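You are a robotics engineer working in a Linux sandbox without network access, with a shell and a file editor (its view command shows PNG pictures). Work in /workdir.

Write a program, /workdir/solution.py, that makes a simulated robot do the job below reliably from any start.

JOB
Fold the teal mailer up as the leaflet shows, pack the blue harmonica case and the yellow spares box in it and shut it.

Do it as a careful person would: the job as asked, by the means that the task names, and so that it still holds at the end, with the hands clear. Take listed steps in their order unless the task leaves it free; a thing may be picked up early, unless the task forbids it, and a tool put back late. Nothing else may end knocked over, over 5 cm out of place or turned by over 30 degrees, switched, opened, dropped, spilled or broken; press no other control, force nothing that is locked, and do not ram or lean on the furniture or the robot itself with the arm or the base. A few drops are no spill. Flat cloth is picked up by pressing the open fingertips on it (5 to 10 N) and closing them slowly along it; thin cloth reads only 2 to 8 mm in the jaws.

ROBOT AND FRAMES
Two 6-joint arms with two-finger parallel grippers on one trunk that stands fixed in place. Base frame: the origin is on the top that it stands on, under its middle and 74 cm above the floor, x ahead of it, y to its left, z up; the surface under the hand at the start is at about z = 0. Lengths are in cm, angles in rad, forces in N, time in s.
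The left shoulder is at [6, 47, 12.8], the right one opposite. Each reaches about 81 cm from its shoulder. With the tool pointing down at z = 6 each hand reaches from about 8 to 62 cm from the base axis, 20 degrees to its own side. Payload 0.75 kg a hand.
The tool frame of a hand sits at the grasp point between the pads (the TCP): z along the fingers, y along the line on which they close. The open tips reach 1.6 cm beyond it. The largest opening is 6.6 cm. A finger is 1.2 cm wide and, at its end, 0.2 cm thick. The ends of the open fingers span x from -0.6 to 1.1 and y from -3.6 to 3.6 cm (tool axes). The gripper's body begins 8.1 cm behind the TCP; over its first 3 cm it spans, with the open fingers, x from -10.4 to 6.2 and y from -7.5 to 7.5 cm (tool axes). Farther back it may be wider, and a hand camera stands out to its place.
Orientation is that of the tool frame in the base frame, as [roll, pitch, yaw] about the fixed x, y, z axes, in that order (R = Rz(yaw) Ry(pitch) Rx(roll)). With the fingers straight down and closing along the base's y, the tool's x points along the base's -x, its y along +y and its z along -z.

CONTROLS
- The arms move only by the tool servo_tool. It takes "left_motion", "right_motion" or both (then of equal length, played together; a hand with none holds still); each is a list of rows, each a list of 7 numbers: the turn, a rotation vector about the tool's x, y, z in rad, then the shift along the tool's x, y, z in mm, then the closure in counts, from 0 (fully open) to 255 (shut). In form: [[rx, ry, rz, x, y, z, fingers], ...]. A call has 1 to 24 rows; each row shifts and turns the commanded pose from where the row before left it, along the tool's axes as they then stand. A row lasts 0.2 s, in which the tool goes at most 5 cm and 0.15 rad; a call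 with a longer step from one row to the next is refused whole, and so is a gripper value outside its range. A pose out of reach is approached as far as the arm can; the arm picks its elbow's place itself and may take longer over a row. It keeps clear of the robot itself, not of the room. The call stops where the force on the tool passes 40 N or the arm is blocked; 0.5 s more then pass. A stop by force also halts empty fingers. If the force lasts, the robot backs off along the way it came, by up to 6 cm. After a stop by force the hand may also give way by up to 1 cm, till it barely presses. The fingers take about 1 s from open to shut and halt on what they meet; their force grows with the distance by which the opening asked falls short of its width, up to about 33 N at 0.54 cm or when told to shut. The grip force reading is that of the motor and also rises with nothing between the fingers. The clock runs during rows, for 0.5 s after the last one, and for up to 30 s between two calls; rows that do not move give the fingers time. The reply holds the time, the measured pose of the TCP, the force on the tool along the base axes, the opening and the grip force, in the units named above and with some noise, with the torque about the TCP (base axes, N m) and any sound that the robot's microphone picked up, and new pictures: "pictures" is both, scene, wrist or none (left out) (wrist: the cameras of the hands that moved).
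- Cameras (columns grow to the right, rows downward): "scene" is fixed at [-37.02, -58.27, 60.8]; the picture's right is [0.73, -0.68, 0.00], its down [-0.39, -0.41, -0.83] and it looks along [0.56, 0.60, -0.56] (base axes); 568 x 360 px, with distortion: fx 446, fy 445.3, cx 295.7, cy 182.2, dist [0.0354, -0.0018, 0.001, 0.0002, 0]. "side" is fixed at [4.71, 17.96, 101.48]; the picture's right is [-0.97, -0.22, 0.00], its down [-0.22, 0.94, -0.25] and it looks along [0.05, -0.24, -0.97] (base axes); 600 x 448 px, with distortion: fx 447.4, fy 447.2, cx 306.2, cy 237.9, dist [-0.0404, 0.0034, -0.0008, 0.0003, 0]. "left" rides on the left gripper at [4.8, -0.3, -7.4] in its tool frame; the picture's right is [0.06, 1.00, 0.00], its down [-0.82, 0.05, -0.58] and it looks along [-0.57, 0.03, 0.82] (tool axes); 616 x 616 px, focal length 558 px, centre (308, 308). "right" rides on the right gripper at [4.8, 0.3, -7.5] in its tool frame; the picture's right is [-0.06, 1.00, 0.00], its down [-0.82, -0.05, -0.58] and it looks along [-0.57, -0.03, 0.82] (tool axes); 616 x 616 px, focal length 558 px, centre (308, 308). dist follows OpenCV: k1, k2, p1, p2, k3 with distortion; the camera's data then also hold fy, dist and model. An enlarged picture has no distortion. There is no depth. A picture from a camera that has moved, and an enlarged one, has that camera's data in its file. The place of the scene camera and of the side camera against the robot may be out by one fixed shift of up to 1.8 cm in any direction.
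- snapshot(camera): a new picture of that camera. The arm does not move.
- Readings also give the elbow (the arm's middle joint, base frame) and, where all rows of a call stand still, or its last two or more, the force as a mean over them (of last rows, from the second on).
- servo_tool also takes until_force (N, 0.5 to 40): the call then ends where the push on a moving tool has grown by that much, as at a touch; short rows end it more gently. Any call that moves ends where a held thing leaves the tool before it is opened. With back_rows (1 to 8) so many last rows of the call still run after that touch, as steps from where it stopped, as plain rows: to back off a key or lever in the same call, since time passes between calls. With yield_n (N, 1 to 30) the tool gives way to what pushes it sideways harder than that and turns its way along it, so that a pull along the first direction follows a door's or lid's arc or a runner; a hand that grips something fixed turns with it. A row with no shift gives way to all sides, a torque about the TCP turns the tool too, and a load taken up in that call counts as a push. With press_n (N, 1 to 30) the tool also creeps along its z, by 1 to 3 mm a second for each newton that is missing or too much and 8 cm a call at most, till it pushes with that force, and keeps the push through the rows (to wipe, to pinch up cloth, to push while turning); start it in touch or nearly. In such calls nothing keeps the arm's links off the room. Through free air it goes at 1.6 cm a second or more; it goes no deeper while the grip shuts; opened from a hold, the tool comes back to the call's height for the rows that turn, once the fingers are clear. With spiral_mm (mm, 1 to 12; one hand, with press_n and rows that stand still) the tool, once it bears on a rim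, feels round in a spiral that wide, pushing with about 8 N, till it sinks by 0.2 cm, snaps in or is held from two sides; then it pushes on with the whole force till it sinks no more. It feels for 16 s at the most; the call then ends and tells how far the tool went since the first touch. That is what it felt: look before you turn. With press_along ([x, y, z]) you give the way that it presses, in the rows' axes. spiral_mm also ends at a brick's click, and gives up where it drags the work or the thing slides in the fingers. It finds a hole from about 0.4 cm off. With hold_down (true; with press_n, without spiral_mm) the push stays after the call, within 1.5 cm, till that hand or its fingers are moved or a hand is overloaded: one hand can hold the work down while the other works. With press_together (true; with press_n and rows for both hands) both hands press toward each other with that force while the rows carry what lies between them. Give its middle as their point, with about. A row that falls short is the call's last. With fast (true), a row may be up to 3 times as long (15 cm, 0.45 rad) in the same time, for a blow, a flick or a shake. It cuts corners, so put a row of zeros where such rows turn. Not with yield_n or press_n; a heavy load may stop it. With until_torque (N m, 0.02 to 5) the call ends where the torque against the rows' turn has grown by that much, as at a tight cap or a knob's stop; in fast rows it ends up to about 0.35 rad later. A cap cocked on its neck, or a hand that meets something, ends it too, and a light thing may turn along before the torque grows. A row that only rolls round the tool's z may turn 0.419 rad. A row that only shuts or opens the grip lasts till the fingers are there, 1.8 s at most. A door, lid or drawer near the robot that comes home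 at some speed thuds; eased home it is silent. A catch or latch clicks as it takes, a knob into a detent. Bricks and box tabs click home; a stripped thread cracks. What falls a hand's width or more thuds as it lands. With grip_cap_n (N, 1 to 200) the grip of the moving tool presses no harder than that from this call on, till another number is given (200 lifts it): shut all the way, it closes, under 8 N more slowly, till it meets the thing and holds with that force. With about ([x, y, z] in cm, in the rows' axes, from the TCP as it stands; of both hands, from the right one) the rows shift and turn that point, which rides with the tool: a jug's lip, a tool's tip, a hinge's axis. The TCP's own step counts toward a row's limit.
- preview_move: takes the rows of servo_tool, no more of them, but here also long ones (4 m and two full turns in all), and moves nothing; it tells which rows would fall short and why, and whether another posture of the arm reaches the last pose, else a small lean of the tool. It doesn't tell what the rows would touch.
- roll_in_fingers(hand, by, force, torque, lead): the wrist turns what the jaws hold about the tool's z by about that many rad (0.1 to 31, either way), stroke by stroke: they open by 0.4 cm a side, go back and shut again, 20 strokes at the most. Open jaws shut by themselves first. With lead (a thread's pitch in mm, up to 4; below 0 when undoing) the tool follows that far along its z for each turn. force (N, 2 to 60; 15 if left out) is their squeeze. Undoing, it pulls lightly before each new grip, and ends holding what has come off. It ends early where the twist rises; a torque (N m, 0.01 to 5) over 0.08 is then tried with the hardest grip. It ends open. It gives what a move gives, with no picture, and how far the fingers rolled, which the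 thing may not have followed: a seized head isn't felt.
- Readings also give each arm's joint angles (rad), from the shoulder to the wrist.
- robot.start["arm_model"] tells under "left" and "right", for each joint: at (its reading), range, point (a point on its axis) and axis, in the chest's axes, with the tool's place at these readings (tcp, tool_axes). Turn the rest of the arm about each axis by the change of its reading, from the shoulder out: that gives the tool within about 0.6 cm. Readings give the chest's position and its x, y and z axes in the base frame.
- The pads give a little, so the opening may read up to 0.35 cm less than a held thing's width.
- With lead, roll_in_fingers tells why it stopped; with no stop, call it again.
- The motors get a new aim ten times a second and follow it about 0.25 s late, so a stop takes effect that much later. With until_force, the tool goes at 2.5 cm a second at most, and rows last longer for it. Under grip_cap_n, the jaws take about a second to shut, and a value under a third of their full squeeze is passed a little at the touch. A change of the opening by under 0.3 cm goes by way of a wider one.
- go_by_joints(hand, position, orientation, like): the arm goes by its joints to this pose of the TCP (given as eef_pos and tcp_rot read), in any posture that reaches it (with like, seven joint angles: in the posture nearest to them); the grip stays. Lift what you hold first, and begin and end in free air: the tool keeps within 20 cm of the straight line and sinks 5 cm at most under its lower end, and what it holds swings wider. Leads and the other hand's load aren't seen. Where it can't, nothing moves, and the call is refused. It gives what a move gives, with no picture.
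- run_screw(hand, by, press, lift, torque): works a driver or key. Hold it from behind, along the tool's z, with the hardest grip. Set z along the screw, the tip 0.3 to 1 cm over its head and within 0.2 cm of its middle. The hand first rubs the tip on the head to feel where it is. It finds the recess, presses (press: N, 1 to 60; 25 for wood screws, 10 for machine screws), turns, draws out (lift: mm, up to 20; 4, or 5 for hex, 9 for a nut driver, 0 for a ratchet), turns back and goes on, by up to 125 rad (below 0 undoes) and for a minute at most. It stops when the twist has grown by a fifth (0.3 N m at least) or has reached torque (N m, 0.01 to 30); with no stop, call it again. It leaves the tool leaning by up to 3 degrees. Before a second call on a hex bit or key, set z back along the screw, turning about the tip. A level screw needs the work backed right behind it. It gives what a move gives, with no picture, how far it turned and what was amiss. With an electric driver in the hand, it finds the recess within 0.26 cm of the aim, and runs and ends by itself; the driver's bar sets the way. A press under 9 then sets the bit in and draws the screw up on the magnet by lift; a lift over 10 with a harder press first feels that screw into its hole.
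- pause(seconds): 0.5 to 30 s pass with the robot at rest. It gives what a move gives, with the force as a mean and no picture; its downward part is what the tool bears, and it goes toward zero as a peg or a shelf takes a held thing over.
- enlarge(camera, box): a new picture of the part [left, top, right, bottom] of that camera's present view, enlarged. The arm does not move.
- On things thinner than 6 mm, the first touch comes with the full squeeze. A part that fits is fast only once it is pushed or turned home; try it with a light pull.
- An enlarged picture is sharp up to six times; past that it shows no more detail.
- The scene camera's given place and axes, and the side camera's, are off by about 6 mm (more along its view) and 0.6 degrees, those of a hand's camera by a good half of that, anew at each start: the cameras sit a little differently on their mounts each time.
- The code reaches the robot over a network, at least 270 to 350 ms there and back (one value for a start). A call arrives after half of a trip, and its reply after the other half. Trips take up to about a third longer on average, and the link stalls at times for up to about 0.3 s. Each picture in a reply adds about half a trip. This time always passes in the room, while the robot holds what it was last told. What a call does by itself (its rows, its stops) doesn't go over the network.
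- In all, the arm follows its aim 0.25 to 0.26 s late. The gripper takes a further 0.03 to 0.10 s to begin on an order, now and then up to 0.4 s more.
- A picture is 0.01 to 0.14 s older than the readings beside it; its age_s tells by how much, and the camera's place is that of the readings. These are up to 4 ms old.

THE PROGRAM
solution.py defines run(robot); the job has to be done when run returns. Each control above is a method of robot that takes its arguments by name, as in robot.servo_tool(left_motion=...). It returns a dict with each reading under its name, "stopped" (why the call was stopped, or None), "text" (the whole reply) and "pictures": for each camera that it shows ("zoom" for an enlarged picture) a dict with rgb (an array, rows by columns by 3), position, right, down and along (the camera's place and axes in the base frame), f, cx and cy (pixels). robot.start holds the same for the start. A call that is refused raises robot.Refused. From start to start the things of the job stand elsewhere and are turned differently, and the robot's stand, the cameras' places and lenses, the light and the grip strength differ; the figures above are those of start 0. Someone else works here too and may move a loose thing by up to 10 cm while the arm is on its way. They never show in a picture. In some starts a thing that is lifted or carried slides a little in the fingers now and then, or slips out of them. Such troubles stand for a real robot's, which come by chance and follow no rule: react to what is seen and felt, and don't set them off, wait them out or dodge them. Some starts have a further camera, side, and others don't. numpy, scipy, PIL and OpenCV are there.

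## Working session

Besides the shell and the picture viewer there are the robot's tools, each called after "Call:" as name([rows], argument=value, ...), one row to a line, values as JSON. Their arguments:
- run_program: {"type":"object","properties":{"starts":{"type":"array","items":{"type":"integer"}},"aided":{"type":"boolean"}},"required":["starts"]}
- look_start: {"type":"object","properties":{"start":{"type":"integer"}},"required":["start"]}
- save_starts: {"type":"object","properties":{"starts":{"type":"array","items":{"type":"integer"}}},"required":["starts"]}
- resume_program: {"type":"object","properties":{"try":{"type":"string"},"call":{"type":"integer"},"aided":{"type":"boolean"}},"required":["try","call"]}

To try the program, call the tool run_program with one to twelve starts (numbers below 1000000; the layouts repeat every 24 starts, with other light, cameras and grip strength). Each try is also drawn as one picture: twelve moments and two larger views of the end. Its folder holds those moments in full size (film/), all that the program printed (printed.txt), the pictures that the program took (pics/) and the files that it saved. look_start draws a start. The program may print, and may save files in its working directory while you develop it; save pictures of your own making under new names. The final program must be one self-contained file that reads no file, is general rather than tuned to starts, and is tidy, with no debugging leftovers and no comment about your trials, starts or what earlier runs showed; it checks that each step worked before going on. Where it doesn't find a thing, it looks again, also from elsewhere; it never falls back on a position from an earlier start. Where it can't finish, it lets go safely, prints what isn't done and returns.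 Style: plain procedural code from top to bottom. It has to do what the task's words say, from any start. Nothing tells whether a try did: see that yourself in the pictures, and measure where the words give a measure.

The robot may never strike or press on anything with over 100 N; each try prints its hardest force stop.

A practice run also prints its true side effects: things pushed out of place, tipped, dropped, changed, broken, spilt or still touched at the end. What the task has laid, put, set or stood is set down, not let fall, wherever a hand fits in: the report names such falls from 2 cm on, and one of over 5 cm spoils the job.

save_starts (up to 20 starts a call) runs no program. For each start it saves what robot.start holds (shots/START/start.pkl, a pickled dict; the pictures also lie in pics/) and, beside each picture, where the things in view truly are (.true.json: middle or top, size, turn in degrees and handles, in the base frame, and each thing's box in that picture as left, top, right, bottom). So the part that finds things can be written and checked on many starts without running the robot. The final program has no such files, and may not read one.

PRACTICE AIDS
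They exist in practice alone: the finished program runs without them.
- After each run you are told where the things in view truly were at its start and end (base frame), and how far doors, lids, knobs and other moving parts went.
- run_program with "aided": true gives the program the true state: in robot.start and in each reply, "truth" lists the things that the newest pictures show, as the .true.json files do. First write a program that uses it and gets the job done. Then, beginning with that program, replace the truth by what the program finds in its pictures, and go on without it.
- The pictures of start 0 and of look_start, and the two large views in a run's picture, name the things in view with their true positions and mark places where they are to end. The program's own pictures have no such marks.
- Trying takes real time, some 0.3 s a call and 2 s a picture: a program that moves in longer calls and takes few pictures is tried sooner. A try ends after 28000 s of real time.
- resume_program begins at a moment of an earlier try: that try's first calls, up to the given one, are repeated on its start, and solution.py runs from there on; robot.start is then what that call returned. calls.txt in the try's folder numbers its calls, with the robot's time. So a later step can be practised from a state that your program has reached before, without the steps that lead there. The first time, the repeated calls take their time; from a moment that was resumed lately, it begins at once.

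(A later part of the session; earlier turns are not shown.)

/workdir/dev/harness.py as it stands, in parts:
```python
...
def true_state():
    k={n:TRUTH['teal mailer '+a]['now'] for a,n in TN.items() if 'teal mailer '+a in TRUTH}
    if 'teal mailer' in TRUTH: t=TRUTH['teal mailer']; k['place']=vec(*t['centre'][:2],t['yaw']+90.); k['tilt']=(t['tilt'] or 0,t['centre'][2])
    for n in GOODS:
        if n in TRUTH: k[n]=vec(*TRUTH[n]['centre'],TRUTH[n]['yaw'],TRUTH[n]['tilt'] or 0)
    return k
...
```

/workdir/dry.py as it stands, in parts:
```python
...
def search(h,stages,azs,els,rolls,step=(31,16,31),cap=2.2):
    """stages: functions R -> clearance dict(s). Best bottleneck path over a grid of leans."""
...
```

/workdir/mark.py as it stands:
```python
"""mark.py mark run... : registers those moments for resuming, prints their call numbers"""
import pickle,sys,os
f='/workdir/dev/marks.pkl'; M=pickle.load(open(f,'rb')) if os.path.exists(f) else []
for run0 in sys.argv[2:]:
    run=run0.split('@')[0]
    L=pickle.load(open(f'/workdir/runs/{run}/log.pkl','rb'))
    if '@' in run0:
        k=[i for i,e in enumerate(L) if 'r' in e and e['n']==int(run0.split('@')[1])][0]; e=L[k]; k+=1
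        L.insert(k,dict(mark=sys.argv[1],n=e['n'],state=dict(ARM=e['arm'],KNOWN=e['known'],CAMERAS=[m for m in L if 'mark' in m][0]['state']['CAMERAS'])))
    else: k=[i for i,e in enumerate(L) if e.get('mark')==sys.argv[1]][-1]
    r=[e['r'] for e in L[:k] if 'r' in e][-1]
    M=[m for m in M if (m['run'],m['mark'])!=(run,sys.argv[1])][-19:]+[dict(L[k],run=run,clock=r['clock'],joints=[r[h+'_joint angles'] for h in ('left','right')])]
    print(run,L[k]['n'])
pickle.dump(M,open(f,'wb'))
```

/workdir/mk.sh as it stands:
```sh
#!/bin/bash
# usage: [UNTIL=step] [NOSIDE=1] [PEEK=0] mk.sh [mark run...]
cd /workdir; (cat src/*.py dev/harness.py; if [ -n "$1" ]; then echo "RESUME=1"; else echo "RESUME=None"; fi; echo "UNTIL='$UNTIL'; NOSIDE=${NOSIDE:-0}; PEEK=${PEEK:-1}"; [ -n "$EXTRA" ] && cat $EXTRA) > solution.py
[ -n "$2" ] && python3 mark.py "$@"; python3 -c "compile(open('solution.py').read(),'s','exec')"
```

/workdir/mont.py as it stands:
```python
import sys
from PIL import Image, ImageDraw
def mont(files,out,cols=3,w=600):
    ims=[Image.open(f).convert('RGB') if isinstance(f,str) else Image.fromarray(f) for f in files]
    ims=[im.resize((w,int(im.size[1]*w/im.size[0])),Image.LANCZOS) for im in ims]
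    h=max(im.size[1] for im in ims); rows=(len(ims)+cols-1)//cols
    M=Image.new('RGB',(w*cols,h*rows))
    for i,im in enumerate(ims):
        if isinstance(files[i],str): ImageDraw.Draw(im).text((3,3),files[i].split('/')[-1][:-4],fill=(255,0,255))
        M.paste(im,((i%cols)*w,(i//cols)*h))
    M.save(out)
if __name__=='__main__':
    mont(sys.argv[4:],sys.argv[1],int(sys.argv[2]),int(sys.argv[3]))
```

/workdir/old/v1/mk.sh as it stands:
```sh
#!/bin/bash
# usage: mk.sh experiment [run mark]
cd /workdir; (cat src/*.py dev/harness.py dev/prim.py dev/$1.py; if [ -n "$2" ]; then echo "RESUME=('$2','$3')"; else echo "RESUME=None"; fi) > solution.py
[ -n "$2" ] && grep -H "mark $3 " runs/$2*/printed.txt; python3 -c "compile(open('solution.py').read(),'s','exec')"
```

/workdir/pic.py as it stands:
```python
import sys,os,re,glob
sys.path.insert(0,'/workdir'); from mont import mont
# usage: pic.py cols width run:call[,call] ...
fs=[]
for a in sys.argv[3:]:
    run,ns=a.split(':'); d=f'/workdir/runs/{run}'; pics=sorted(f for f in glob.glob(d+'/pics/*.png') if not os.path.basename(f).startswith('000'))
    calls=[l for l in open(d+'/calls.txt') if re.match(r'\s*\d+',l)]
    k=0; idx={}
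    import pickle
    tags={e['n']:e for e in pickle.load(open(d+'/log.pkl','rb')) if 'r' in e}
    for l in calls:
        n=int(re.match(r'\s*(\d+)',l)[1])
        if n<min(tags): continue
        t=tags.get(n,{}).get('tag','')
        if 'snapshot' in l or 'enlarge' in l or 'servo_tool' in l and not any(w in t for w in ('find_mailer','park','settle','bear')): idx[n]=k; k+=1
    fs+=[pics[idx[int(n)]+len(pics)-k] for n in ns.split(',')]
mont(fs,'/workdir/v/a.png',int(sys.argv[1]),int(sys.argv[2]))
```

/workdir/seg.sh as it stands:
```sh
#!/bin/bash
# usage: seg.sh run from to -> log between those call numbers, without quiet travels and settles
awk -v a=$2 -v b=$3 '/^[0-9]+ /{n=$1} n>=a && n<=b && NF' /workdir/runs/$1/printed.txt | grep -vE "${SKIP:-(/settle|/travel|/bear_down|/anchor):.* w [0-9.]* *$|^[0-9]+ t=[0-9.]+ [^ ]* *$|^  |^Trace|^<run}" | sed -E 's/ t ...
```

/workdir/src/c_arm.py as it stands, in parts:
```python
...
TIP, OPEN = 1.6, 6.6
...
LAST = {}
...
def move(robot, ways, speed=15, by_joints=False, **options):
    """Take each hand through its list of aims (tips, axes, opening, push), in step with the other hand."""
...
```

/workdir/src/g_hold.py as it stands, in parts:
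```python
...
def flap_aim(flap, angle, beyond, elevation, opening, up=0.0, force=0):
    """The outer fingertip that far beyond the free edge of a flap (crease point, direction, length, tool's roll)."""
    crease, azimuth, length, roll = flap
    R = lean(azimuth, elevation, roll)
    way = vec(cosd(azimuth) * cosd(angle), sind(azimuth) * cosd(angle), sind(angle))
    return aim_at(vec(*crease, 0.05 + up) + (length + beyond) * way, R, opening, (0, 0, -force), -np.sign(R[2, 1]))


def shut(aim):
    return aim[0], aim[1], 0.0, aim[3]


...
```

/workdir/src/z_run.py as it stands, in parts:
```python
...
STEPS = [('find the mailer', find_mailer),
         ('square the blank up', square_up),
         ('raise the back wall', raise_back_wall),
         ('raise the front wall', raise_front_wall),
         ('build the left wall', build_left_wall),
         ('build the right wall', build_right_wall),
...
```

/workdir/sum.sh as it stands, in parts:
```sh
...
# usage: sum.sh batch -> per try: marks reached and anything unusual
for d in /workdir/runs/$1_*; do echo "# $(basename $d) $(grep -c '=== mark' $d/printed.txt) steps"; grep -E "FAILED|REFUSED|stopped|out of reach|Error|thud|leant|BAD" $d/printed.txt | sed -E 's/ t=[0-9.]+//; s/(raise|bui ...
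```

```bash
cd /workdir && for s in 33 39 44; do echo "#### $s"; n=$(grep '=== mark build_left' runs/051_start$s/printed.txt | awk '{print $NF}'); ./seg.sh 051_start$s $n $((n+50)); done
```

```text
#### 33
216 build_left_wall:1120 | r -5.8 -7.3 11.7 e 0 -0 1 F 0 3 -9 w 3.49 
=== mark build_left_wall at call 216
SEE160 build_right_wall:1124 [23.2 -17.3 -0.1] d -0.1 -0.0 0.1 err -0.4 -0.1 -0.1 fit 218 263 F=89/89 B=82/84
221 slide:819 | l 0.3 24.0 1.1 e -2 -2 -2 F 5 -17 3 w 0.83 >> place:26.1 -3.1 6.0 
SEE162 slide:821 [25.8 -3.1 5.5] d -0.2 -0.1 -0.5 err -0.3 -0.1 -0.5 fit 227 272
SEE165 fold_ears:983 [25.8 -2.9 5.7] d 0.0 0.2 0.2 err -0.3 0.0 -0.3 fit 270 344 F=88/89 B=84/84 L=-1/nan RBE=-14/nan RFE=-11/nan
232 travel:468 | r 8.6 -16.3 2.4 e -1 -1 -3 F -9 -6 4 w 0.00 >> place:26.1 -2.8 6.0 
233 fold_ears:990 | r 2.8 -8.0 3.9 e -9 -11 -0 F -5 -10 4 w 0.00 >> RBE:125 
234 fold_ears:990 | r 3.7 -7.0 3.7 e 0 -1 -2 F -5 -11 4 w 0.00 >> RBE:144 
236 fold_ears:992 | r 2.8 -12.4 3.0 e -0 0 -1 F -10 -3 4 w 0.00 >> RBE:82 
238 fold_ears:990 | r -2.6 -7.7 3.8 e 8 -8 1 F -6 -8 3 w 0.00 >> RFE:131 
239 fold_ears:990 | r -3.3 -6.9 3.8 e 1 -1 0 F -7 -7 5 w 0.00 >> RFE:145 
241 fold_ears:992 | r -2.6 -12.3 3.1 e 1 1 2 F 9 8 -9 w 0.00 >> RFE:84 
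SEE177 fold_ears:983 [25.8 -2.7 5.7] d 0.1 0.2 -0.0 err -0.4 0.0 -0.3 fit 276 369 F=89/88 B=84/84 L=-1/nan RBE=85/nan RFE=85/nan
248 pry:839 | r -3.0 -23.0 1.8 e 0 0 2 F -0 -0 6 w 6.60 
249 pry:841 | r -3.0 -22.4 0.6 e 0 -2 -1 F -8 -12 4 w 6.60 
250 pry:842 | r -2.9 -23.2 0.4 e 1 -4 -1 F 8 0 -4 w 4.75 
251 pry:846 | r -3.0 -20.4 6.3 e -0 1 1 F 2 1 -10 w 2.90 
252 pry:847 | r -3.0 -20.1 6.9 e 0 -0 1 F 3 1 -9 w 6.60 
253 pick_up_flap:854 | r -3.1 -24.2 2.9 e -1 -0 1 F 1 -0 7 w 6.60 
254 pick_up_flap:857 | r -3.1 -20.2 4.9 e -1 0 -0 F 2 -2 8 w 3.50 
255 pick_up_flap:858 | r -3.0 -21.3 4.0 e 0 1 -1 F 1 3 6 w 0.00 
SEE187 pick_up_flap:861 [26.0 -2.6 6.0] d 0.1 0.0 0.3 err -0.3 -0.0 -0.0 fit 228 293
261 pry:839 | r -3.1 -23.0 1.7 e -1 -0 1 F 1 -0 7 w 6.55 
262 pry:841 | r -2.9 -22.4 0.6 e 1 -2 -1 F -9 -13 8 w 6.60 
263 pry:842 | r -2.9 -23.1 0.4 e 1 -3 -1 F 9 4 -4 w 4.93 
264 pry:846 | r -2.9 -20.4 6.2 e 1 1 1 F 4 5 -4 w 2.38 
265 pry:847 | r -2.9 -20.1 6.9 e 1 0 1 F 2 1 -10 w 6.60 
266 pick_up_flap:854 | r -3.2 -24.2 2.8 e -2 0 0 F 2 1 7 w 6.60 
#### 39
209 build_left_wall:1120 | r -5.8 -7.4 11.6 e -1 0 -0 F 1 4 -8 w 3.48 
=== mark build_left_wall at call 209
SEE155 build_right_wall:1124 [23.1 -17.2 -0.6] d 0.1 -0.1 -0.3 err -0.1 -0.1 0.4 fit 229 268 F=89/89 B=85/86
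214 slide:819 | l 0.2 23.6 1.3 e 1 -5 0 F 6 -19 5 w 0.82 >> place:25.9 -3.4 6.0 
SEE157 slide:821 [25.9 -3.4 5.9] d -0.1 -0.4 -0.1 err 0.0 -0.1 -0.1 fit 192 244
SEE160 fold_ears:983 [26.0 -3.2 6.1] d 0.1 0.2 0.2 err -0.0 -0.1 0.1 fit 220 294 F=88/89 B=85/86 L=1/nan RBE=-15/nan RFE=-12/nan
226 fold_ears:990 | r 2.7 -8.1 3.7 e -9 -12 -2 F -5 -10 4 w 0.00 >> RBE:122 place:26.0 -2.9 6.0 
227 fold_ears:990 | r 3.5 -6.9 3.4 e -0 -0 -4 F -5 -10 4 w 0.00 >> RBE:145 
229 fold_ears:992 | r 2.8 -12.4 2.8 e 0 0 -3 F -10 -3 5 w 0.00 >> RBE:83 
231 fold_ears:990 | r -2.7 -7.2 3.7 e 6 -4 0 F -7 -8 4 w 0.00 >> RFE:136 place:26.3 -2.8 7.0 
232 fold_ears:990 | r -3.0 -6.9 3.8 e 3 0 0 F -6 -8 4 w 0.00 >> RFE:143 
234 fold_ears:992 | r -2.5 -12.3 2.9 e 1 1 0 F 8 9 -8 w 0.00 >> RFE:83 
SEE172 fold_ears:983 [26.1 -2.8 6.1] d 0.1 0.3 -0.0 err 0.0 -0.0 0.1 fit 252 322 F=90/89 B=85/86 L=1/nan RBE=81/nan RFE=77/nan
241 pry:839 | r -3.0 -22.9 1.7 e -0 1 1 F 1 -0 7 w 6.60 
242 pry:841 | r -2.9 -22.4 0.6 e 1 -2 -0 F -8 -12 8 w 6.60 
243 pry:842 | r -2.9 -23.1 0.5 e 1 -3 -0 F 10 3 -4 w 4.92 
244 pry:846 | r -2.9 -20.4 6.4 e 1 1 3 F -1 -0 -9 w 2.06 
245 pry:847 | r -3.0 -20.0 7.0 e -0 1 2 F 2 1 -9 w 6.60 
246 pick_up_flap:854 | r -2.8 -24.3 3.1 e 2 -0 4 F 2 -1 7 w 6.60 
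248 pick_up_flap:857 | r -3.1 -20.2 4.9 e -1 0 -0 F 1 -2 7 w 3.48 
249 pick_up_flap:858 | r -3.1 -21.2 4.2 e -1 1 1 F 0 -1 6 w 0.00 
SEE183 pick_up_flap:861 [26.2 -2.8 6.1] d 0.1 0.1 0.1 err -0.0 -0.1 0.1 fit 208 238 RFE=77/83
255 pry:839 | r -3.1 -22.9 1.8 e -1 1 1 F 1 0 8 w 6.60 
256 pry:841 | r -3.0 -22.4 0.7 e -0 -2 0 F -8 -11 4 w 6.60 
257 pry:842 | r -3.0 -23.2 0.5 e 0 -4 0 F 9 2 -4 w 4.62 
258 pry:846 | r -3.0 -20.3 6.2 e -0 1 1 F 4 3 -7 w 2.36 
259 pry:847 | r -3.0 -20.0 7.0 e -0 1 2 F 3 3 -8 w 6.60 
#### 44
257 build_left_wall:1120 | r -5.9 -7.4 11.8 e 1 -1 2 F 2 3 -8 w 3.47 
=== mark build_left_wall at call 257
SEE191 build_right_wall:1124 [23.4 -17.2 -0.5] d 0.0 -0.0 -0.0 err 0.0 -0.2 -0.5 fit 208 292 F=88/89 B=87/85
262 slide:819 | l -0.1 23.7 1.6 e -1 -4 3 F 5 -19 6 w 0.81 >> place:25.6 -3.1 6.0 
SEE193 slide:821 [25.7 -3.2 5.9] d -0.3 -0.2 -0.1 err 0.1 -0.2 -0.1 fit 144 263 TILT(1, 0.3)
268 travel:468 | r 0.2 -23.1 8.8 e 2 -1 -2 F -7 -3 1 w 6.57 >> place:25.6 -2.8 6.0 
SEE196 fold_ears:983 [25.7 -2.9 5.9] d -0.0 0.3 0.0 err 0.1 -0.1 -0.1 fit 174 298 F=87/89 B=87/85 L=-3/nan RBE=-16/nan RFE=-16/nan
274 fold_ears:990 | r 2.5 -8.1 3.6 e -9 -12 -2 F -6 -11 4 w 0.00 >> RBE:126 
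275 fold_ears:990 | r 3.4 -7.1 3.5 e -0 -2 -3 F -5 -11 3 w 0.00 >> RBE:145 
277 fold_ears:992 | r 2.7 -12.4 2.9 e 0 -0 -1 F -9 -4 4 w 0.00 >> RBE:84 
279 fold_ears:990 | r -2.4 -8.1 3.5 e 10 -12 -3 F -7 -7 4 w 0.00 >> RFE:124 
280 fold_ears:990 | r -3.4 -6.9 3.4 e 0 -1 -3 F -6 -8 4 w 0.00 >> RFE:146 
282 fold_ears:992 | r -2.6 -12.3 2.8 e 0 1 -1 F 7 8 -9 w 0.00 >> RFE:84 
SEE208 fold_ears:983 [25.7 -2.8 6.2] d -0.0 0.1 0.3 err -0.0 -0.3 0.2 fit 242 331 F=89/89 B=86/85 L=-1/nan RBE=83/nan RFE=85/nan
289 pry:839 | r -3.2 -23.0 1.7 e -2 0 0 F 1 -0 7 w 6.60 
290 pry:841 | r -3.0 -22.7 0.6 e -0 -5 -0 F -6 -16 16 w 6.60 
291 pry:842 | r -3.0 -23.2 0.6 e -0 -4 1 F 4 -2 -5 w 4.71 >> place:25.7 -2.4 6.0 
292 pry:846 | r -3.0 -20.4 6.3 e 0 0 2 F 0 0 -9 w 2.33 
293 pry:847 | r -3.1 -20.1 7.0 e -1 0 2 F 2 1 -9 w 6.57 
294 pick_up_flap:854 | r -2.9 -24.3 2.9 e 1 -1 2 F 2 0 6 w 6.57 
295 pick_up_flap:857 | r -3.0 -20.2 4.9 e -0 0 0 F 1 -2 7 w 3.47 
296 pick_up_flap:858 | r -3.1 -21.3 4.1 e -1 1 -0 F 0 2 4 w 0.00 
SEE218 pick_up_flap:861 [25.8 -2.7 6.2] d 0.1 0.1 0.0 err -0.0 -0.3 0.2 fit 203 263
302 pry:839 | r -3.1 -22.9 1.7 e -1 1 0 F 1 -0 7 w 6.54 
303 pry:841 | r -3.0 -22.6 0.7 e -0 -4 0 F -8 -15 14 w 6.60 
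304 pry:842 | r -3.0 -23.1 0.5 e -0 -3 0 F 7 1 -2 w 4.93 
305 pry:846 | r -3.0 -20.3 6.3 e 0 1 2 F 2 0 -10 w 2.64 
306 pry:847 | r -3.0 -20.1 7.0 e -0 1 2 F 1 1 -10 w 6.60 
307 pick_up_flap:854 | r -3.0 -24.2 2.8 e 0 -0 0 F 0 0 7 w 6.60 
```

```bash
cd /workdir && for d in runs/051_*; do echo "#### $d"; grep -E "pry:(841|842|846)|pick_up_flap:85[78]" $d/printed.txt | sed -E 's/ t=[0-9.]+//; s/ [a-z_]+\/([a-z_]+:)/ \1/' | awk '$1>140' | grep -E "\| r -[23]" | head -5 | cut -c1-150; done; python3 pic.py 3 568 051_start33:249,250,251,252,253,254
```

```text
#### runs/051_start26
239 pry:841 | r -3.0 -22.5 0.7 e 0 -3 0 F -8 -15 11 w 6.60 
240 pry:842 | r -2.9 -23.1 0.5 e 1 -4 0 F 8 0 -4 w 4.75 >> place:26.2 -2.3 5.0 
241 pry:846 | r -2.9 -20.7 6.6 e 1 -2 5 F -1 -6 2 w 2.95 >> RT:8 RI:49 
244 pick_up_flap:857 | r -2.9 -20.1 5.0 e 1 1 0 F 2 -2 6 w 3.48 >> RO:6 RT:5 RI:34 
245 pick_up_flap:858 | r -3.1 -21.0 4.3 e -1 4 2 F -0 5 6 w 0.20 >> place:26.2 -2.6 6.0 
#### runs/051_start31
268 pry:841 | r -3.1 -22.8 0.5 e -1 -6 -1 F -12 -21 11 w 6.59 
269 pry:842 | r -3.0 -23.1 0.4 e 0 -3 -1 F 8 1 -6 w 4.62 
270 pry:846 | r -3.0 -20.7 6.2 e 0 -2 1 F 0 -4 -8 w 2.65 >> RT:20 RI:34 
273 pick_up_flap:857 | r -2.9 -20.2 5.0 e 1 0 1 F 4 -2 8 w 3.51 >> RO:7 RT:12 RI:21 
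274 pick_up_flap:858 | r -2.9 -20.9 4.3 e 1 4 2 F 1 8 7 w 0.22 >> RI:27 tilt:1.0 0.5 
#### runs/051_start33
249 pry:841 | r -3.0 -22.4 0.6 e 0 -2 -1 F -8 -12 4 w 6.60 
250 pry:842 | r -2.9 -23.2 0.4 e 1 -4 -1 F 8 0 -4 w 4.75 
251 pry:846 | r -3.0 -20.4 6.3 e -0 1 1 F 2 1 -10 w 2.90 
254 pick_up_flap:857 | r -3.1 -20.2 4.9 e -1 0 -0 F 2 -2 8 w 3.50 
255 pick_up_flap:858 | r -3.0 -21.3 4.0 e 0 1 -1 F 1 3 6 w 0.00 
#### runs/051_start34
244 pry:841 | r -3.0 -22.4 0.5 e 0 -2 -1 F -8 -13 6 w 6.60 
245 pry:842 | r -2.9 -23.0 0.4 e 1 -2 -1 F 11 3 -2 w 5.05 
246 pry:846 | r -2.8 -20.8 6.4 e 2 -3 3 F -2 -9 -2 w 3.14 >> RT:10 RI:44 
250 pick_up_flap:857 | r -3.0 -20.2 5.0 e 0 0 0 F 2 -2 7 w 3.48 >> RO:6 RT:6 RI:30 
251 pick_up_flap:858 | r -2.9 -21.0 4.3 e 1 3 2 F 1 7 6 w 0.21 >> RI:34 tilt:1.0 0.6 
#### runs/051_start35
240 pry:841 | r -3.0 -22.8 0.6 e 0 -6 -0 F -13 -24 16 w 6.60 
241 pry:842 | r -2.9 -22.9 0.6 e 1 -1 1 F 10 3 -3 w 5.33 
242 pry:846 | r -3.0 -20.5 6.2 e 0 -1 1 F -1 -0 -8 w 2.66 
245 pick_up_flap:857 | r -2.5 -20.9 7.2 e 5 -7 23 F 4 -0 1 w 4.26 >> RI:45 place:26.5 -2.1 7.0 stopped in row 14 (right hand): force 51 N
255 pry:841 | r -2.9 -22.9 0.6 e 1 -8 -0 F -12 -20 13 w 6.60 
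#### runs/051_start39
242 pry:841 | r -2.9 -22.4 0.6 e 1 -2 -0 F -8 -12 8 w 6.60 
243 pry:842 | r -2.9 -23.1 0.5 e 1 -3 -0 F 10 3 -4 w 4.92 
244 pry:846 | r -2.9 -20.4 6.4 e 1 1 3 F -1 -0 -9 w 2.06 
248 pick_up_flap:857 | r -3.1 -20.2 4.9 e -1 0 -0 F 1 -2 7 w 3.48 
249 pick_up_flap:858 | r -3.1 -21.2 4.2 e -1 1 1 F 0 -1 6 w 0.00 
#### runs/051_start40
278 pry:841 | r -3.0 -22.5 0.5 e 0 -3 -1 F -9 -16 8 w 6.59 
279 pry:842 | r -2.9 -23.0 0.4 e 1 -2 -1 F 8 -1 -5 w 5.15 
280 pry:846 | r -2.8 -20.7 6.5 e 2 -3 4 F -1 -6 -4 w 3.13 >> RT:10 RI:46 
283 pick_up_flap:857 | r -2.9 -20.2 5.0 e 1 0 0 F 2 -2 5 w 3.49 >> RO:6 RT:6 RI:31 
284 pick_up_flap:858 | r -2.9 -21.1 4.2 e 1 2 1 F -0 7 4 w 0.22 
#### runs/051_start42
279 pry:841 | r -3.0 -22.6 0.6 e -0 -4 0 F -11 -18 18 w 6.59 
280 pry:842 | r -2.9 -23.0 0.5 e 1 -2 0 F 4 -1 -3 w 5.00 >> place:26.0 -2.9 6.0 
281 pry:846 | r -3.1 -20.4 6.2 e -1 1 1 F 1 1 -10 w 2.94 
284 pick_up_flap:857 | r -3.0 -20.2 4.9 e -0 -0 0 F 0 -2 6 w 3.48 
285 pick_up_flap:858 | r -3.1 -21.2 4.1 e -1 1 0 F 0 1 6 w 0.00 
#### runs/051_start44
290 pry:841 | r -3.0 -22.7 0.6 e -0 -5 -0 F -6 -16 16 w 6.60 
291 pry:842 | r -3.0 -23.2 0.6 e -0 -4 1 F 4 -2 -5 w 4.71 >> place:25.7 -2.4 6.0 
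292 pry:846 | r -3.0 -20.4 6.3 e 0 0 2 F 0 0 -9 w 2.33 
295 pick_up_flap:857 | r -3.0 -20.2 4.9 e -0 0 0 F 1 -2 7 w 3.47 
296 pick_up_flap:858 | r -3.1 -21.3 4.1 e -1 1 -0 F 0 2 4 w 0.00 
#### runs/051_start49
279 pry:841 | r -2.9 -22.6 0.7 e 1 -4 0 F -13 -22 18 w 6.60 
280 pry:842 | r -2.9 -23.0 0.6 e 1 -2 1 F 3 -0 -3 w 5.16 
281 pry:846 | r -3.0 -20.4 6.3 e 0 0 2 F 2 -0 -8 w 2.16 
284 pick_up_flap:857 | r -3.0 -20.1 5.0 e 0 1 1 F 3 -1 5 w 3.50 
285 pick_up_flap:858 | r -3.0 -21.2 4.1 e -0 1 0 F 1 2 6 w 0.00 
#### runs/051_start56
288 pry:841 | r -3.0 -22.8 0.5 e -0 -6 -1 F -11 -23 13 w 6.60 
289 pry:842 | r -3.0 -23.0 0.4 e -0 -2 -1 F 11 5 -3 w 5.43 
290 pry:846 | r -3.0 -20.6 6.4 e 0 -1 3 F 1 -3 -7 w 3.04 >> RT:20 RI:36 place:26.2 -2.4 5.0 
293 pick_up_flap:857 | r -2.9 -20.1 5.0 e 1 1 0 F 3 -1 6 w 3.51 >> RO:7 RT:12 RI:22 
294 pick_up_flap:858 | r -3.0 -21.0 4.3 e -0 3 2 F 1 8 5 w 0.21 >> RI:28 place:26.0 -2.8 5.0 tilt:1.0 0.5 
#### runs/051_start67
250 pry:841 | r -2.9 -22.5 0.6 e 1 -3 -1 F -7 -11 7 w 6.61 
251 pry:842 | r -3.0 -23.1 0.5 e 0 -4 -0 F 8 3 -6 w 4.82 
252 pry:846 | r -2.9 -20.9 6.5 e 1 -5 3 F -1 -9 -0 w 2.81 >> RT:11 RI:44 
255 pick_up_flap:857 | r -2.9 -20.2 4.9 e 1 0 -0 F 3 -1 7 w 3.47 >> RO:6 RT:7 RI:29 
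256 pick_up_flap:858 | r -2.9 -21.0 4.3 e 1 3 1 F -1 6 5 w 0.20 >> RI:34 
```

View /workdir/v/a.png

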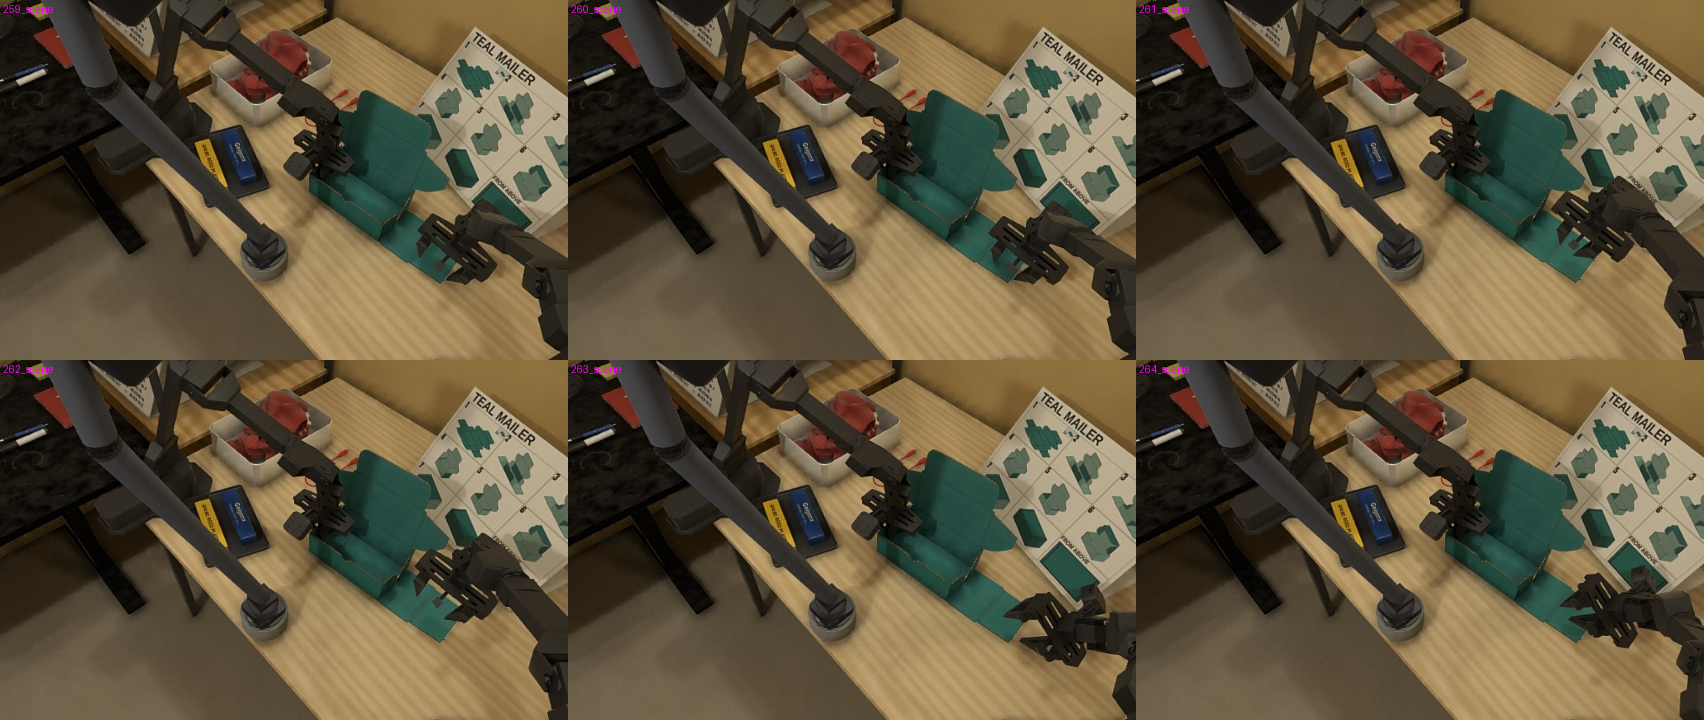

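```bash
cd /workdir && ls runs | cut -d_ -f1 | uniq -c | tail -15; cat > /tmp/s.py <<'E'
import pickle,glob,re,numpy as np
for d in sorted(glob.glob('runs/04[0-9]_*')+glob.glob('runs/05*')):
    lines=[l for l in open(d+'/printed.txt') if re.match(r'\d+ t=',l) or l.startswith('===')]
    out=[];stage='start'
    for i,l in enumerate(lines):
        if l.startswith('==='): stage=l.split()[2]; out.append('|'); continue
        m=re.match(r'(\d+) t=\S+ \S*pry:(\d+) \| (\w) (\S+) (\S+) (\S+) e (\S+) (\S+) (\S+) F (\S+) (\S+) (\S+) w (\S+)(.*)',l)
        if m and float(m[6])>3 and float(m[13])<5.5:
            ok=bool(re.search(r'(RI|LI|LBE| F):[1-9]\d',m[14]))
            out.append(m[3]+('+' if ok else '-'))
    if any(len(o)>1 for o in out): print(d[5:],' '.join(out))
E
python3 - < /tmp/s.py
```

```text
      1 037
      1 038
      1 039
      1 040
      1 041
      1 042
      1 043
      1 044
      4 045
      6 046
     12 047
      1 048
      1 049
      1 050
     12 051
045_start2 | | l- | r- | l-
045_start9 | | l- | r- |
046_start19 | | l+ | r+ | l+ | r+ |
046_start2 | | l+ | r+ | l+ | r+ | | | |
046_start9 | | l+ | r+ | l+ | r+ | | | |
047_start24 | | l+ | r+ | l+ | r+
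047_start25 | | l+ | r+ | l+ | r+ | | | | |
047_start27 | | l+ | r+ | l+ | r- r+ | | | | |
047_start28 | | l+ | r+ | l+ | r+
047_start29 | | l+ | r+ | l+ | r+
047_start30 | | l+ | r+ | l+ | r+
047_start32 | | l+ | r+ | l+
047_start37 | | l+ | r+ | l+ | r- r- r- r+
047_start43 | | l+ | r+ | l+ | r- r- r+ |
047_start45 | | l+ | r+ | l+ | r+ | | | | |
047_start46 | | l+ | r+ | l+ | r+
047_start47 | | l+ | r+ | l+ | r+
048_start30 r+
051_start26 | | l+ | r+ | l+ | r+ | | | | |
051_start31 | | l+ | r+ | l+ | r+ | | | | |
051_start33 | | l+ | r+ | l+ | r- r- r- r-
051_start34 | | l+ | r+ | l+ | r+ | | | | |
051_start35 | | l+ | r+ | l+ | r- r+ | | | | |
051_start39 | | l+ | r+ | l+ | r- r- r- r-
051_start40 | | l+ | r+ | l+ | r+ | | | | |
051_start42 | | l+ | r+ | l+ | r- r- r- r- r- | | | |
051_start44 | | l+ | r+ | l+ | r- r- r- r-
051_start49 | | l+ | r+ | l+ | r- r+ | | | | |
051_start56 | | l+ | r+ | l+ | r+ | | | | |
051_start67 | | l+ | r+ | l+ | r+ |
```

```bash
cd /workdir && for s in 33 39 44 42; do grep -E "pry:(839|841|842|846)" runs/051_start$s/printed.txt | sed -E 's/ t=[0-9.]+//; s/ [a-z_]+\/([a-z_]+:)/ \1/' | grep -E "\| l -[23]" | head -4 | cut -c1-150; done; python3 - <<'E'
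import pickle,numpy as np
np.set_printoptions(precision=2,suppress=True,linewidth=200)
L=pickle.load(open('runs/051_start33/log.pkl','rb'))
for e in L:
    if 'r' in e and e['n'] in (249,250,251): print(e['n'],e['r']['clock'],e['r']['right_grip_force'],e['r']['right_joint angles'],e['r']['left_ft_force']); print(np.array(e['kw']['right_motion']))
for e in L[170:190]:
    if 'fit' in e: print({k:v for k,v in e['truth'].items()})
E
./seg.sh 051_start42 275 345 | cut -c1-170 | grep -v "pry:8[34][79]\|854"
```

```text
171 pry:839 | l -3.1 22.9 1.5 e -1 -1 -1 F 1 -3 6 w 6.60 
172 pry:841 | l -3.0 22.6 0.6 e 0 4 -1 F -6 18 8 w 6.60 
173 pry:842 | l -2.9 23.1 0.5 e 1 3 0 F 0 -3 4 w 5.14 
174 pry:846 | l -2.9 20.6 5.9 e 1 2 -3 F -6 17 -1 w 2.86 >> LO:9 LT:23 LI:22 
162 pry:839 | l -3.1 22.9 1.9 e -1 -1 3 F 1 -4 6 w 6.60 
165 pry:841 | l -2.9 22.6 0.6 e 1 4 0 F -5 17 2 w 6.60 
166 pry:842 | l -2.9 23.1 0.5 e 1 4 -0 F 3 0 -1 w 4.98 
167 pry:846 | l -2.8 20.6 6.0 e 2 2 -1 F -4 18 -1 w 2.92 >> LO:9 LT:22 LI:22 
210 pry:839 | l -3.0 22.9 1.8 e -0 -1 2 F 2 -3 7 w 6.60 
211 pry:841 | l -3.0 22.5 0.7 e -0 3 1 F -6 21 9 w 6.60 
212 pry:842 | l -2.9 23.0 0.6 e 1 3 1 F 2 -4 -1 w 5.08 
213 pry:846 | l -2.9 20.6 6.1 e 1 2 -0 F -5 17 -2 w 3.04 >> LO:8 LT:23 LI:23 
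202 pry:839 | l -3.0 22.8 1.9 e -0 -2 3 F 2 -3 6 w 6.59 
204 pry:841 | l -3.0 22.6 0.5 e 0 4 -2 F -6 21 10 w 6.59 
205 pry:842 | l -3.0 23.1 0.4 e 0 3 -1 F 2 -2 3 w 5.08 
206 pry:846 | l -2.8 20.5 5.9 e 2 1 -2 F -4 17 -3 w 2.62 >> LO:9 LT:22 LI:24 
249 498.4 0.1 [0.742, -0.017, 0.0, 2.361, 0.216, 0.684, 0.513] [0.9, 0.5, 0.4]
[[ 0.    0.    0.    0.6  -1.6   5.71  0.  ]
 [ 0.    0.    0.    0.6  -1.59  5.69  0.  ]
 [-0.01 -0.01  0.   -4.68  7.91 -2.1   0.  ]
 [ 0.   -0.   -0.   -0.13  3.88  0.52  0.  ]]
250 500.9 4.5 [0.723, -0.026, 0.0, 2.379, 0.211, 0.677, 0.492] [0.4, 2.2, 3.2]
[[ -0.    -0.    -0.     1.82  -4.49  -1.45 255.  ]
 [ -0.01  -0.01  -0.    -0.54  -0.3   -3.14 255.  ]
 [ -0.01  -0.01   0.    -0.69  -0.35  -2.21 255.  ]
 [ -0.     0.     0.    -0.02  -1.43   0.06 255.  ]
 [  0.     0.     0.    -0.    -0.     0.   255.  ]]
251 503.4 0.1 [0.801, -0.119, 0.0, 2.241, 0.168, 0.887, 0.632] [-0.4, 0.4, 0.6]
[[ -0.    -0.01  -0.    -3.94   4.77  -7.16 255.  ]
 [ -0.     0.    -0.     0.6    3.63 -10.75 255.  ]
 [ -0.     0.    -0.     0.13   6.64 -13.63 255.  ]
 [ -0.     0.     0.     0.28   9.42 -12.08 255.  ]
 [ -0.     0.     0.     0.46  11.87  -9.95 255.  ]
 [  0.     0.     0.     0.15   2.06  -1.01 255.  ]
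 [  0.     0.     0.     0.    -0.     0.   255.  ]
 [  0.     0.     0.     0.    -0.     0.   255.  ]]
{'back': 84.0, 'front': 88.5, 'left back ear': 89.5, 'left front ear': 89.5, 'left wing': 1.2, 'left outer': 89.9, 'left top': 84.5, 'left inner': 95.9, 'right wing': 0.1, 'right outer': 0.0, 'right top': -0.2, 'right inner': 0.4, 'place': array([26.2, -2.7,  6. ]), 'tilt': (0, 0.2), 'yellow spares box': array([   6. ,   28.7,    1.3, -109. ,    0. ]), 'blue harmonica case': array([  12.8,   26.3,    1.8, -109. ,    0. ])}
{'back': 84.0, 'front': 88.5, 'left back ear': 89.5, 'left front ear': 89.5, 'left wing': 1.2, 'left outer': 89.9, 'left top': 84.4, 'left inner': 95.9, 'right front ear': 84.0, 'right outer': 0.5, 'right top': -0.6, 'right inner': -0.3, 'place': array([26.3, -2.6,  6. ]), 'tilt': (0, 0.2), 'yellow spares box': array([   6. ,   28.7,    1.3, -109. ,    0. ]), 'blue harmonica case': array([  12.8,   26.3,    1.8, -109. ,    0. ])}
279 pry:841 | r -3.0 -22.6 0.6 e -0 -4 0 F -11 -18 18 w 6.59 
280 pry:842 | r -2.9 -23.0 0.5 e 1 -2 0 F 4 -1 -3 w 5.00 >> place:26.0 -2.9 6.0 
281 pry:846 | r -3.1 -20.4 6.2 e -1 1 1 F 1 1 -10 w 2.94 
284 pick_up_flap:857 | r -3.0 -20.2 4.9 e -0 -0 0 F 0 -2 6 w 3.48 
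285 pick_up_flap:858 | r -3.1 -21.2 4.1 e -1 1 0 F 0 1 6 w 0.00 
SEE211 pick_up_flap:861 [26.0 -2.8 6.1] d 0.1 0.1 0.2 err 0.1 0.2 0.1 fit 184 232 RFE=76/83
292 pry:841 | r -3.0 -22.5 0.6 e -0 -3 0 F -8 -12 4 w 6.59 
293 pry:842 | r -2.9 -23.1 0.5 e 1 -4 0 F 6 -1 -3 w 4.81 
294 pry:846 | r -3.0 -20.3 6.2 e -0 2 1 F 1 4 -8 w 2.48 
297 pick_up_flap:857 | r -3.0 -20.2 4.8 e -0 -0 -1 F 1 -1 7 w 3.51 
298 pick_up_flap:858 | r -3.1 -21.3 4.0 e -1 -0 -1 F 1 2 4 w 0.00 
SEE221 pick_up_flap:861 [26.0 -2.8 6.2] d 0.0 0.0 0.1 err -0.0 0.2 0.2 fit 190 236 RFE=76/83
305 pry:841 | r -3.0 -22.8 0.6 e -0 -6 0 F -12 -20 17 w 6.59 
306 pry:842 | r -2.9 -23.2 0.5 e 1 -4 0 F 8 2 -2 w 4.89 
307 pry:846 | r -3.1 -20.4 6.1 e -1 0 0 F -0 1 -9 w 2.94 
310 pick_up_flap:857 | r -2.6 -21.1 6.8 e 4 -9 19 F -4 -1 -2 w 4.83 >> RT:5 RI:38 place:26.4 -2.2 6.0 stopped in row 14 (right hand): force 54 N
312 pick_up_flap:857 | l -0.6 10.5 1.4 e 7 6 1 F -6 29 10 w 0.84 
SEE232 pick_up_flap:861 [26.4 -2.2 6.5] d 0.4 0.6 0.3 err -0.0 0.2 0.5 fit 154 204 RFE=76/83
318 travel:468 | r -3.1 -22.9 3.5 e -1 1 -2 F -7 -7 2 w 6.56 >> RI:21 place:26.1 -3.2 7.0 
320 pry:841 | r -3.1 -22.6 0.7 e -1 -4 0 F -13 -20 17 w 6.59 
321 pry:842 | r -3.0 -22.7 0.5 e -0 1 0 F 8 9 -0 w 4.72 
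322 pry:846 | r -2.8 -22.4 2.7 e 2 -20 -34 F 1 0 6 w 3.00 >> RO:4 RI:32 stopped in row 4 (right hand): the held thing left the tool; the commanded pose is now the measure
324 pry:846 | l -1.5 9.0 1.4 e 2 -4 1 F 6 -14 0 w 0.81 >> RO:-0 RI:40 
326 pry:846 | r -3.0 -20.9 5.4 e 0 -5 -7 F 0 0 7 w 1.00 >> RO:12 RT:10 stopped in row 3 (right hand): the held thing left the tool; the commanded pose is now the measured
328 pry:846 | l -1.6 8.8 1.5 e 1 -6 2 F 8 -18 -2 w 0.81 >> RO:7 RI:50 place:25.9 -3.6 6.0 
330 pry:846 | r -3.2 -20.2 6.2 e -2 3 1 F 1 3 -10 w 0.24 >> RO:11 tilt:2.0 0.5 
333 pick_up_flap:857 | r -3.2 -20.1 4.7 e -2 1 -2 F -2 -3 6 w 3.51 >> RO:6 RI:35 
334 pick_up_flap:858 | r -3.1 -21.1 4.1 e -1 3 -1 F 1 4 6 w 0.19 
335 lift_side:1009 | r -3.2 -13.4 12.1 e -2 -0 -4 F -6 -13 -5 w 0.19 >> RBE:87 RFE:88 RO:73 RT:-3 RI:12 tilt:4.0 0.9 
336 lift_side:1012 | r -3.1 -19.2 13.9 e -1 1 -1 F 1 2 -9 w 2.48 >> RO:36 RI:25 tilt:1.0 0.5 
SEE253 lift_side:1014 [25.9 -2.9 5.2] d -0.5 -0.7 -1.3 err 0.2 0.6 -0.8 fit 154 239 TILT(1, 0.5) RO=37/36 RT=21/1
341 slide:819 | l 1.4 9.6 1.4 e 0 -3 1 F -9 17 1 w 0.81 >> RBE:83 place:25.9 -3.4 -9.0 tilt:0.0 0.2 
SEE255 slide:821 [25.9 -3.1 -9.0] d -0.1 -0.1 1.0 err 0.0 0.4 0.0 fit 213 268
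```

```bash
cd /workdir && cat > /tmp/extra.py <<'E'
def build_right_wall(robot):
    hand='right'; s=-1; flap=((-3, 18.3 * s), 90 * s, 7.35, 90 * s)
    move(robot, {hand: [flap_aim(flap, 0, 0.7, 80, OPEN, 0, 3), flap_aim(flap, 0, -0.1, 80, OPEN, 0, 2)]}, speed=3)
    move(robot, {hand: [shut(flap_aim(flap, 0, -0.3, 80, 5, 0, 2))] * 2}, speed=1, grip_cap_n=6)
    robot.snapshot(camera='right')
    for a in (3,8,12,18,24):
        move(robot, {hand: [shut(flap_aim(flap, a, a / 150 - 0.35, 80, 5))]})
        print(LAST['right_grip_force'],{k:v for k,v in true_state().items() if k.startswith('right') or k=='place'})
        robot.snapshot(camera='right')
STEPS[5]=('x',build_right_wall)
E
UNTIL=build_right_wall EXTRA=/tmp/extra.py ./mk.sh build_left_wall 051_start33@248
```

```text
051_start33 248
```

Call:
resume_program(try="051_start33", call=248, aided=true)

```text
start 33: the program ran to its end; ended at 510 s after 13 calls; force stops 0; side effects: harp mailer right inner is still touched; harp mailer left side is still touched; harp mailer left inner is still touched; picture: runs/052_start33/film.png
truly, at the start (base frame, cm): teal mailer middle [12.3, -14.1, 0.2], turned -93.0 degrees; blue harmonica case middle [12.8, 26.3, 1.8], turned -109.0 degrees; teal mailer inside top [12.7, -14.2, 0.3], turned -93.0 degrees; yellow spares box middle [6.0, 28.7, 1.3], turned -109.0 degrees; teal mailer left lid wing middle [31.2, -3.1, 0.2], turned to 0.0 degrees (shut 90.0, open 0.0); teal mailer left back ear middle [22.0, -2.1, 0.2], turned to 0.0 degrees (shut 90.0, open 0.0); teal mailer lid middle [30.7, -15.0, 0.2], turned to -0.0 degrees (shut 90.0, open 0.0); teal mailer back wall middle [21.6, -14.6, 0.2], turned to -0.0 degrees (shut 90.0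, open 0.0); teal mailer tuck flap middle [39.5, -15.5, 0.2], turned to -0.0 degrees (shut 90.0, open 0.0); teal mailer left outer wall middle [13.0, -0.2, 0.2], turned to -0.0 degrees (shut 90.0, open 0.0); teal mailer left wall top middle [13.2, 3.8, 0.2], turned to 0.0 degrees (shut 90.0, open 0.0); red patch lead middle [41.2, 24.2, 0.3]; teal mailer left inner wall middle [13.4, 7.7, 0.2], turned to 0.0 degrees (shut 90.0, open 0.0); mailer leaflet middle [55.9, -16.1, 13.3], turned -106.0 degrees; teal mailer right lid wing middle [30.1, -26.9, 0.2], turned to 0.0 degrees (shut 90.0, open 0.0); teal mailer right back ear middle [20.8, -27.1, 0.2], turned to 0.0 degrees (shut 90.0, open 0.0)
truly, at the end (base frame, cm): teal mailer middle [26.3, -2.4, 0.2], turned -84.0 degrees; blue harmonica case middle [12.8, 26.3, 1.8], turned -109.0 degrees; teal mailer inside top [26.7, -2.3, 0.3], turned -84.0 degrees; yellow spares box middle [6.0, 28.7, 1.3], turned -109.0 degrees; teal mailer left outer wall middle [25.3, 7.9, 3.8], turned to 90.2 degrees (shut 90.0, open 0.0); teal mailer left front ear middle [22.1, 7.2, 3.7], turned to 89.8 degrees (shut 90.0, open 0.0); teal mailer left inner wall middle [25.3, 7.2, 3.9], turned to 95.9 degrees (shut 90.0, open 0.0); teal mailer right inner wall middle [28.5, -23.9, 1.7], turned to 11.7 degrees (shut 90.0, open 0.0); teal mailer left wall top middle [25.3, 7.5, 7.5], turned to 84.4 degrees (shut 90.0, open 0.0); teal mailer left back ear middle [28.8, 7.9, 3.9], turned to 89.8 degrees (shut 90.0, open 0.0); teal mailer right wall top middle [28.1, -20.3, 0.2], turned to 11.1 degrees (shut 90.0, open 0.0); teal mailer right outer wall middle [27.7, -16.3, 0.2], turned to -0.0 degrees (shut 90.0, open 0.0); teal mailer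 front wall middle [20.6, -3.0, 3.8], turned to 88.5 degrees (shut 90.0, open 0.0); teal mailer back wall middle [32.3, -1.8, 3.8], turned to 84.0 degrees (shut 90.0, open 0.0); teal mailer right front ear middle [24.1, -12.9, 3.7], turned to 84.0 degrees (shut 90.0, open 0.0); teal mailer left lid wing middle [32.0, 10.2, 12.8], turned to 1.2 degrees (shut 90.0, open 0.0)
truly, parts that move: teal mailer left lid wing turns from 90 (shut) to 0 (open) degrees: 0 at the start, 0 to 3.2 on the way, 1.2 at the end; teal mailer left back ear turns from 90 (shut) to 0 (open) degrees: 0 at the start, -43.3 to 141.2 on the way, 89.8 at the end; teal mailer lid turns from 90 (shut) to 0 (open) degrees: -0 at the start, -0.4 to 0.3 on the way, 0.3 at the end; teal mailer back wall turns from 90 (shut) to 0 (open) degrees: -0 at the start, -0 to 149 on the way, 84 at the end; teal mailer tuck flap turns from 90 (shut) to 0 (open) degrees: -0 at the start, -0 to -0 on the way, -0 at the end; teal mailer left outer wall turns from 90 (shut) to 0 (open) degrees: -0 at the start, -0.1 to 90.2 on the way, 90.2 at the end; teal mailer left wall top turns from 90 (shut) to 0 (open) degrees: 0 at the start, 0 to 90.9 on the way, 84.4 at the end; teal mailer left inner wall turns from 90 (shut) to 0 (open) degrees: 0 at the start, 0 to 110.1 on the way, 95.9 at the end
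```

```bash
cd /workdir; grep -v '^$' runs/052_start33/printed.txt | cut -c1-250; python3 -c "
from mont import mont;import glob
mont(sorted(glob.glob('runs/052_start33/pics/*right.png'))[-6:][:3],'v/a.png',3,600)"
```

```text
resumed 051_start33 build_left_wall
249 t=498.4 build_right_wall:1519 | r -3.0 -22.4 0.6 e 0 -2 -1 F -7 -11 1 w 6.60 
250 t=500.9 build_right_wall:1520 | r -2.9 -23.2 0.4 e 1 -4 -1 F 8 2 -0 w 4.74 
252 t=503.0 build_right_wall:1523 | r -3.0 -23.4 0.6 e 0 -6 -2 F 3 -7 -11 w 4.24 
4.6 {'right front ear': 84.0, 'right outer': 1.2, 'right top': -0.2, 'right inner': 0.1, 'place': array([26.3, -2.5,  6. ])}
254 t=504.5 build_right_wall:1523 | r -3.0 -23.3 1.3 e 0 -6 -2 F 0 -6 -12 w 4.22 
3.6 {'right front ear': 84.0, 'right outer': 2.2, 'right top': 1.3, 'right inner': 1.1, 'place': array([26.3, -2.4,  6. ])}
256 t=506.3 build_right_wall:1523 | r -2.9 -23.2 1.9 e 1 -6 -1 F 0 -8 -10 w 4.21 >> RT:5 RI:5 
3.4 {'right front ear': 84.0, 'right outer': 0.7, 'right top': 4.8, 'right inner': 4.8, 'place': array([26.3, -2.4,  6. ])}
258 t=507.9 build_right_wall:1523 | r -2.9 -23.1 2.5 e 1 -6 -2 F 2 -9 -10 w 4.06 >> RI:8 
4.1 {'right front ear': 84.0, 'right outer': -0.0, 'right top': 8.1, 'right inner': 8.3, 'place': array([26.3, -2.4,  6. ])}
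260 t=509.5 build_right_wall:1523 | r -2.9 -22.8 3.3 e 1 -6 -1 F 2 -9 -10 w 4.06 >> RT:11 
4.1 {'right front ear': 84.0, 'right outer': -0.0, 'right top': 10.9, 'right inner': 11.3, 'place': array([26.3, -2.4,  6. ])}
=== mark build_right_wall at call 261
```

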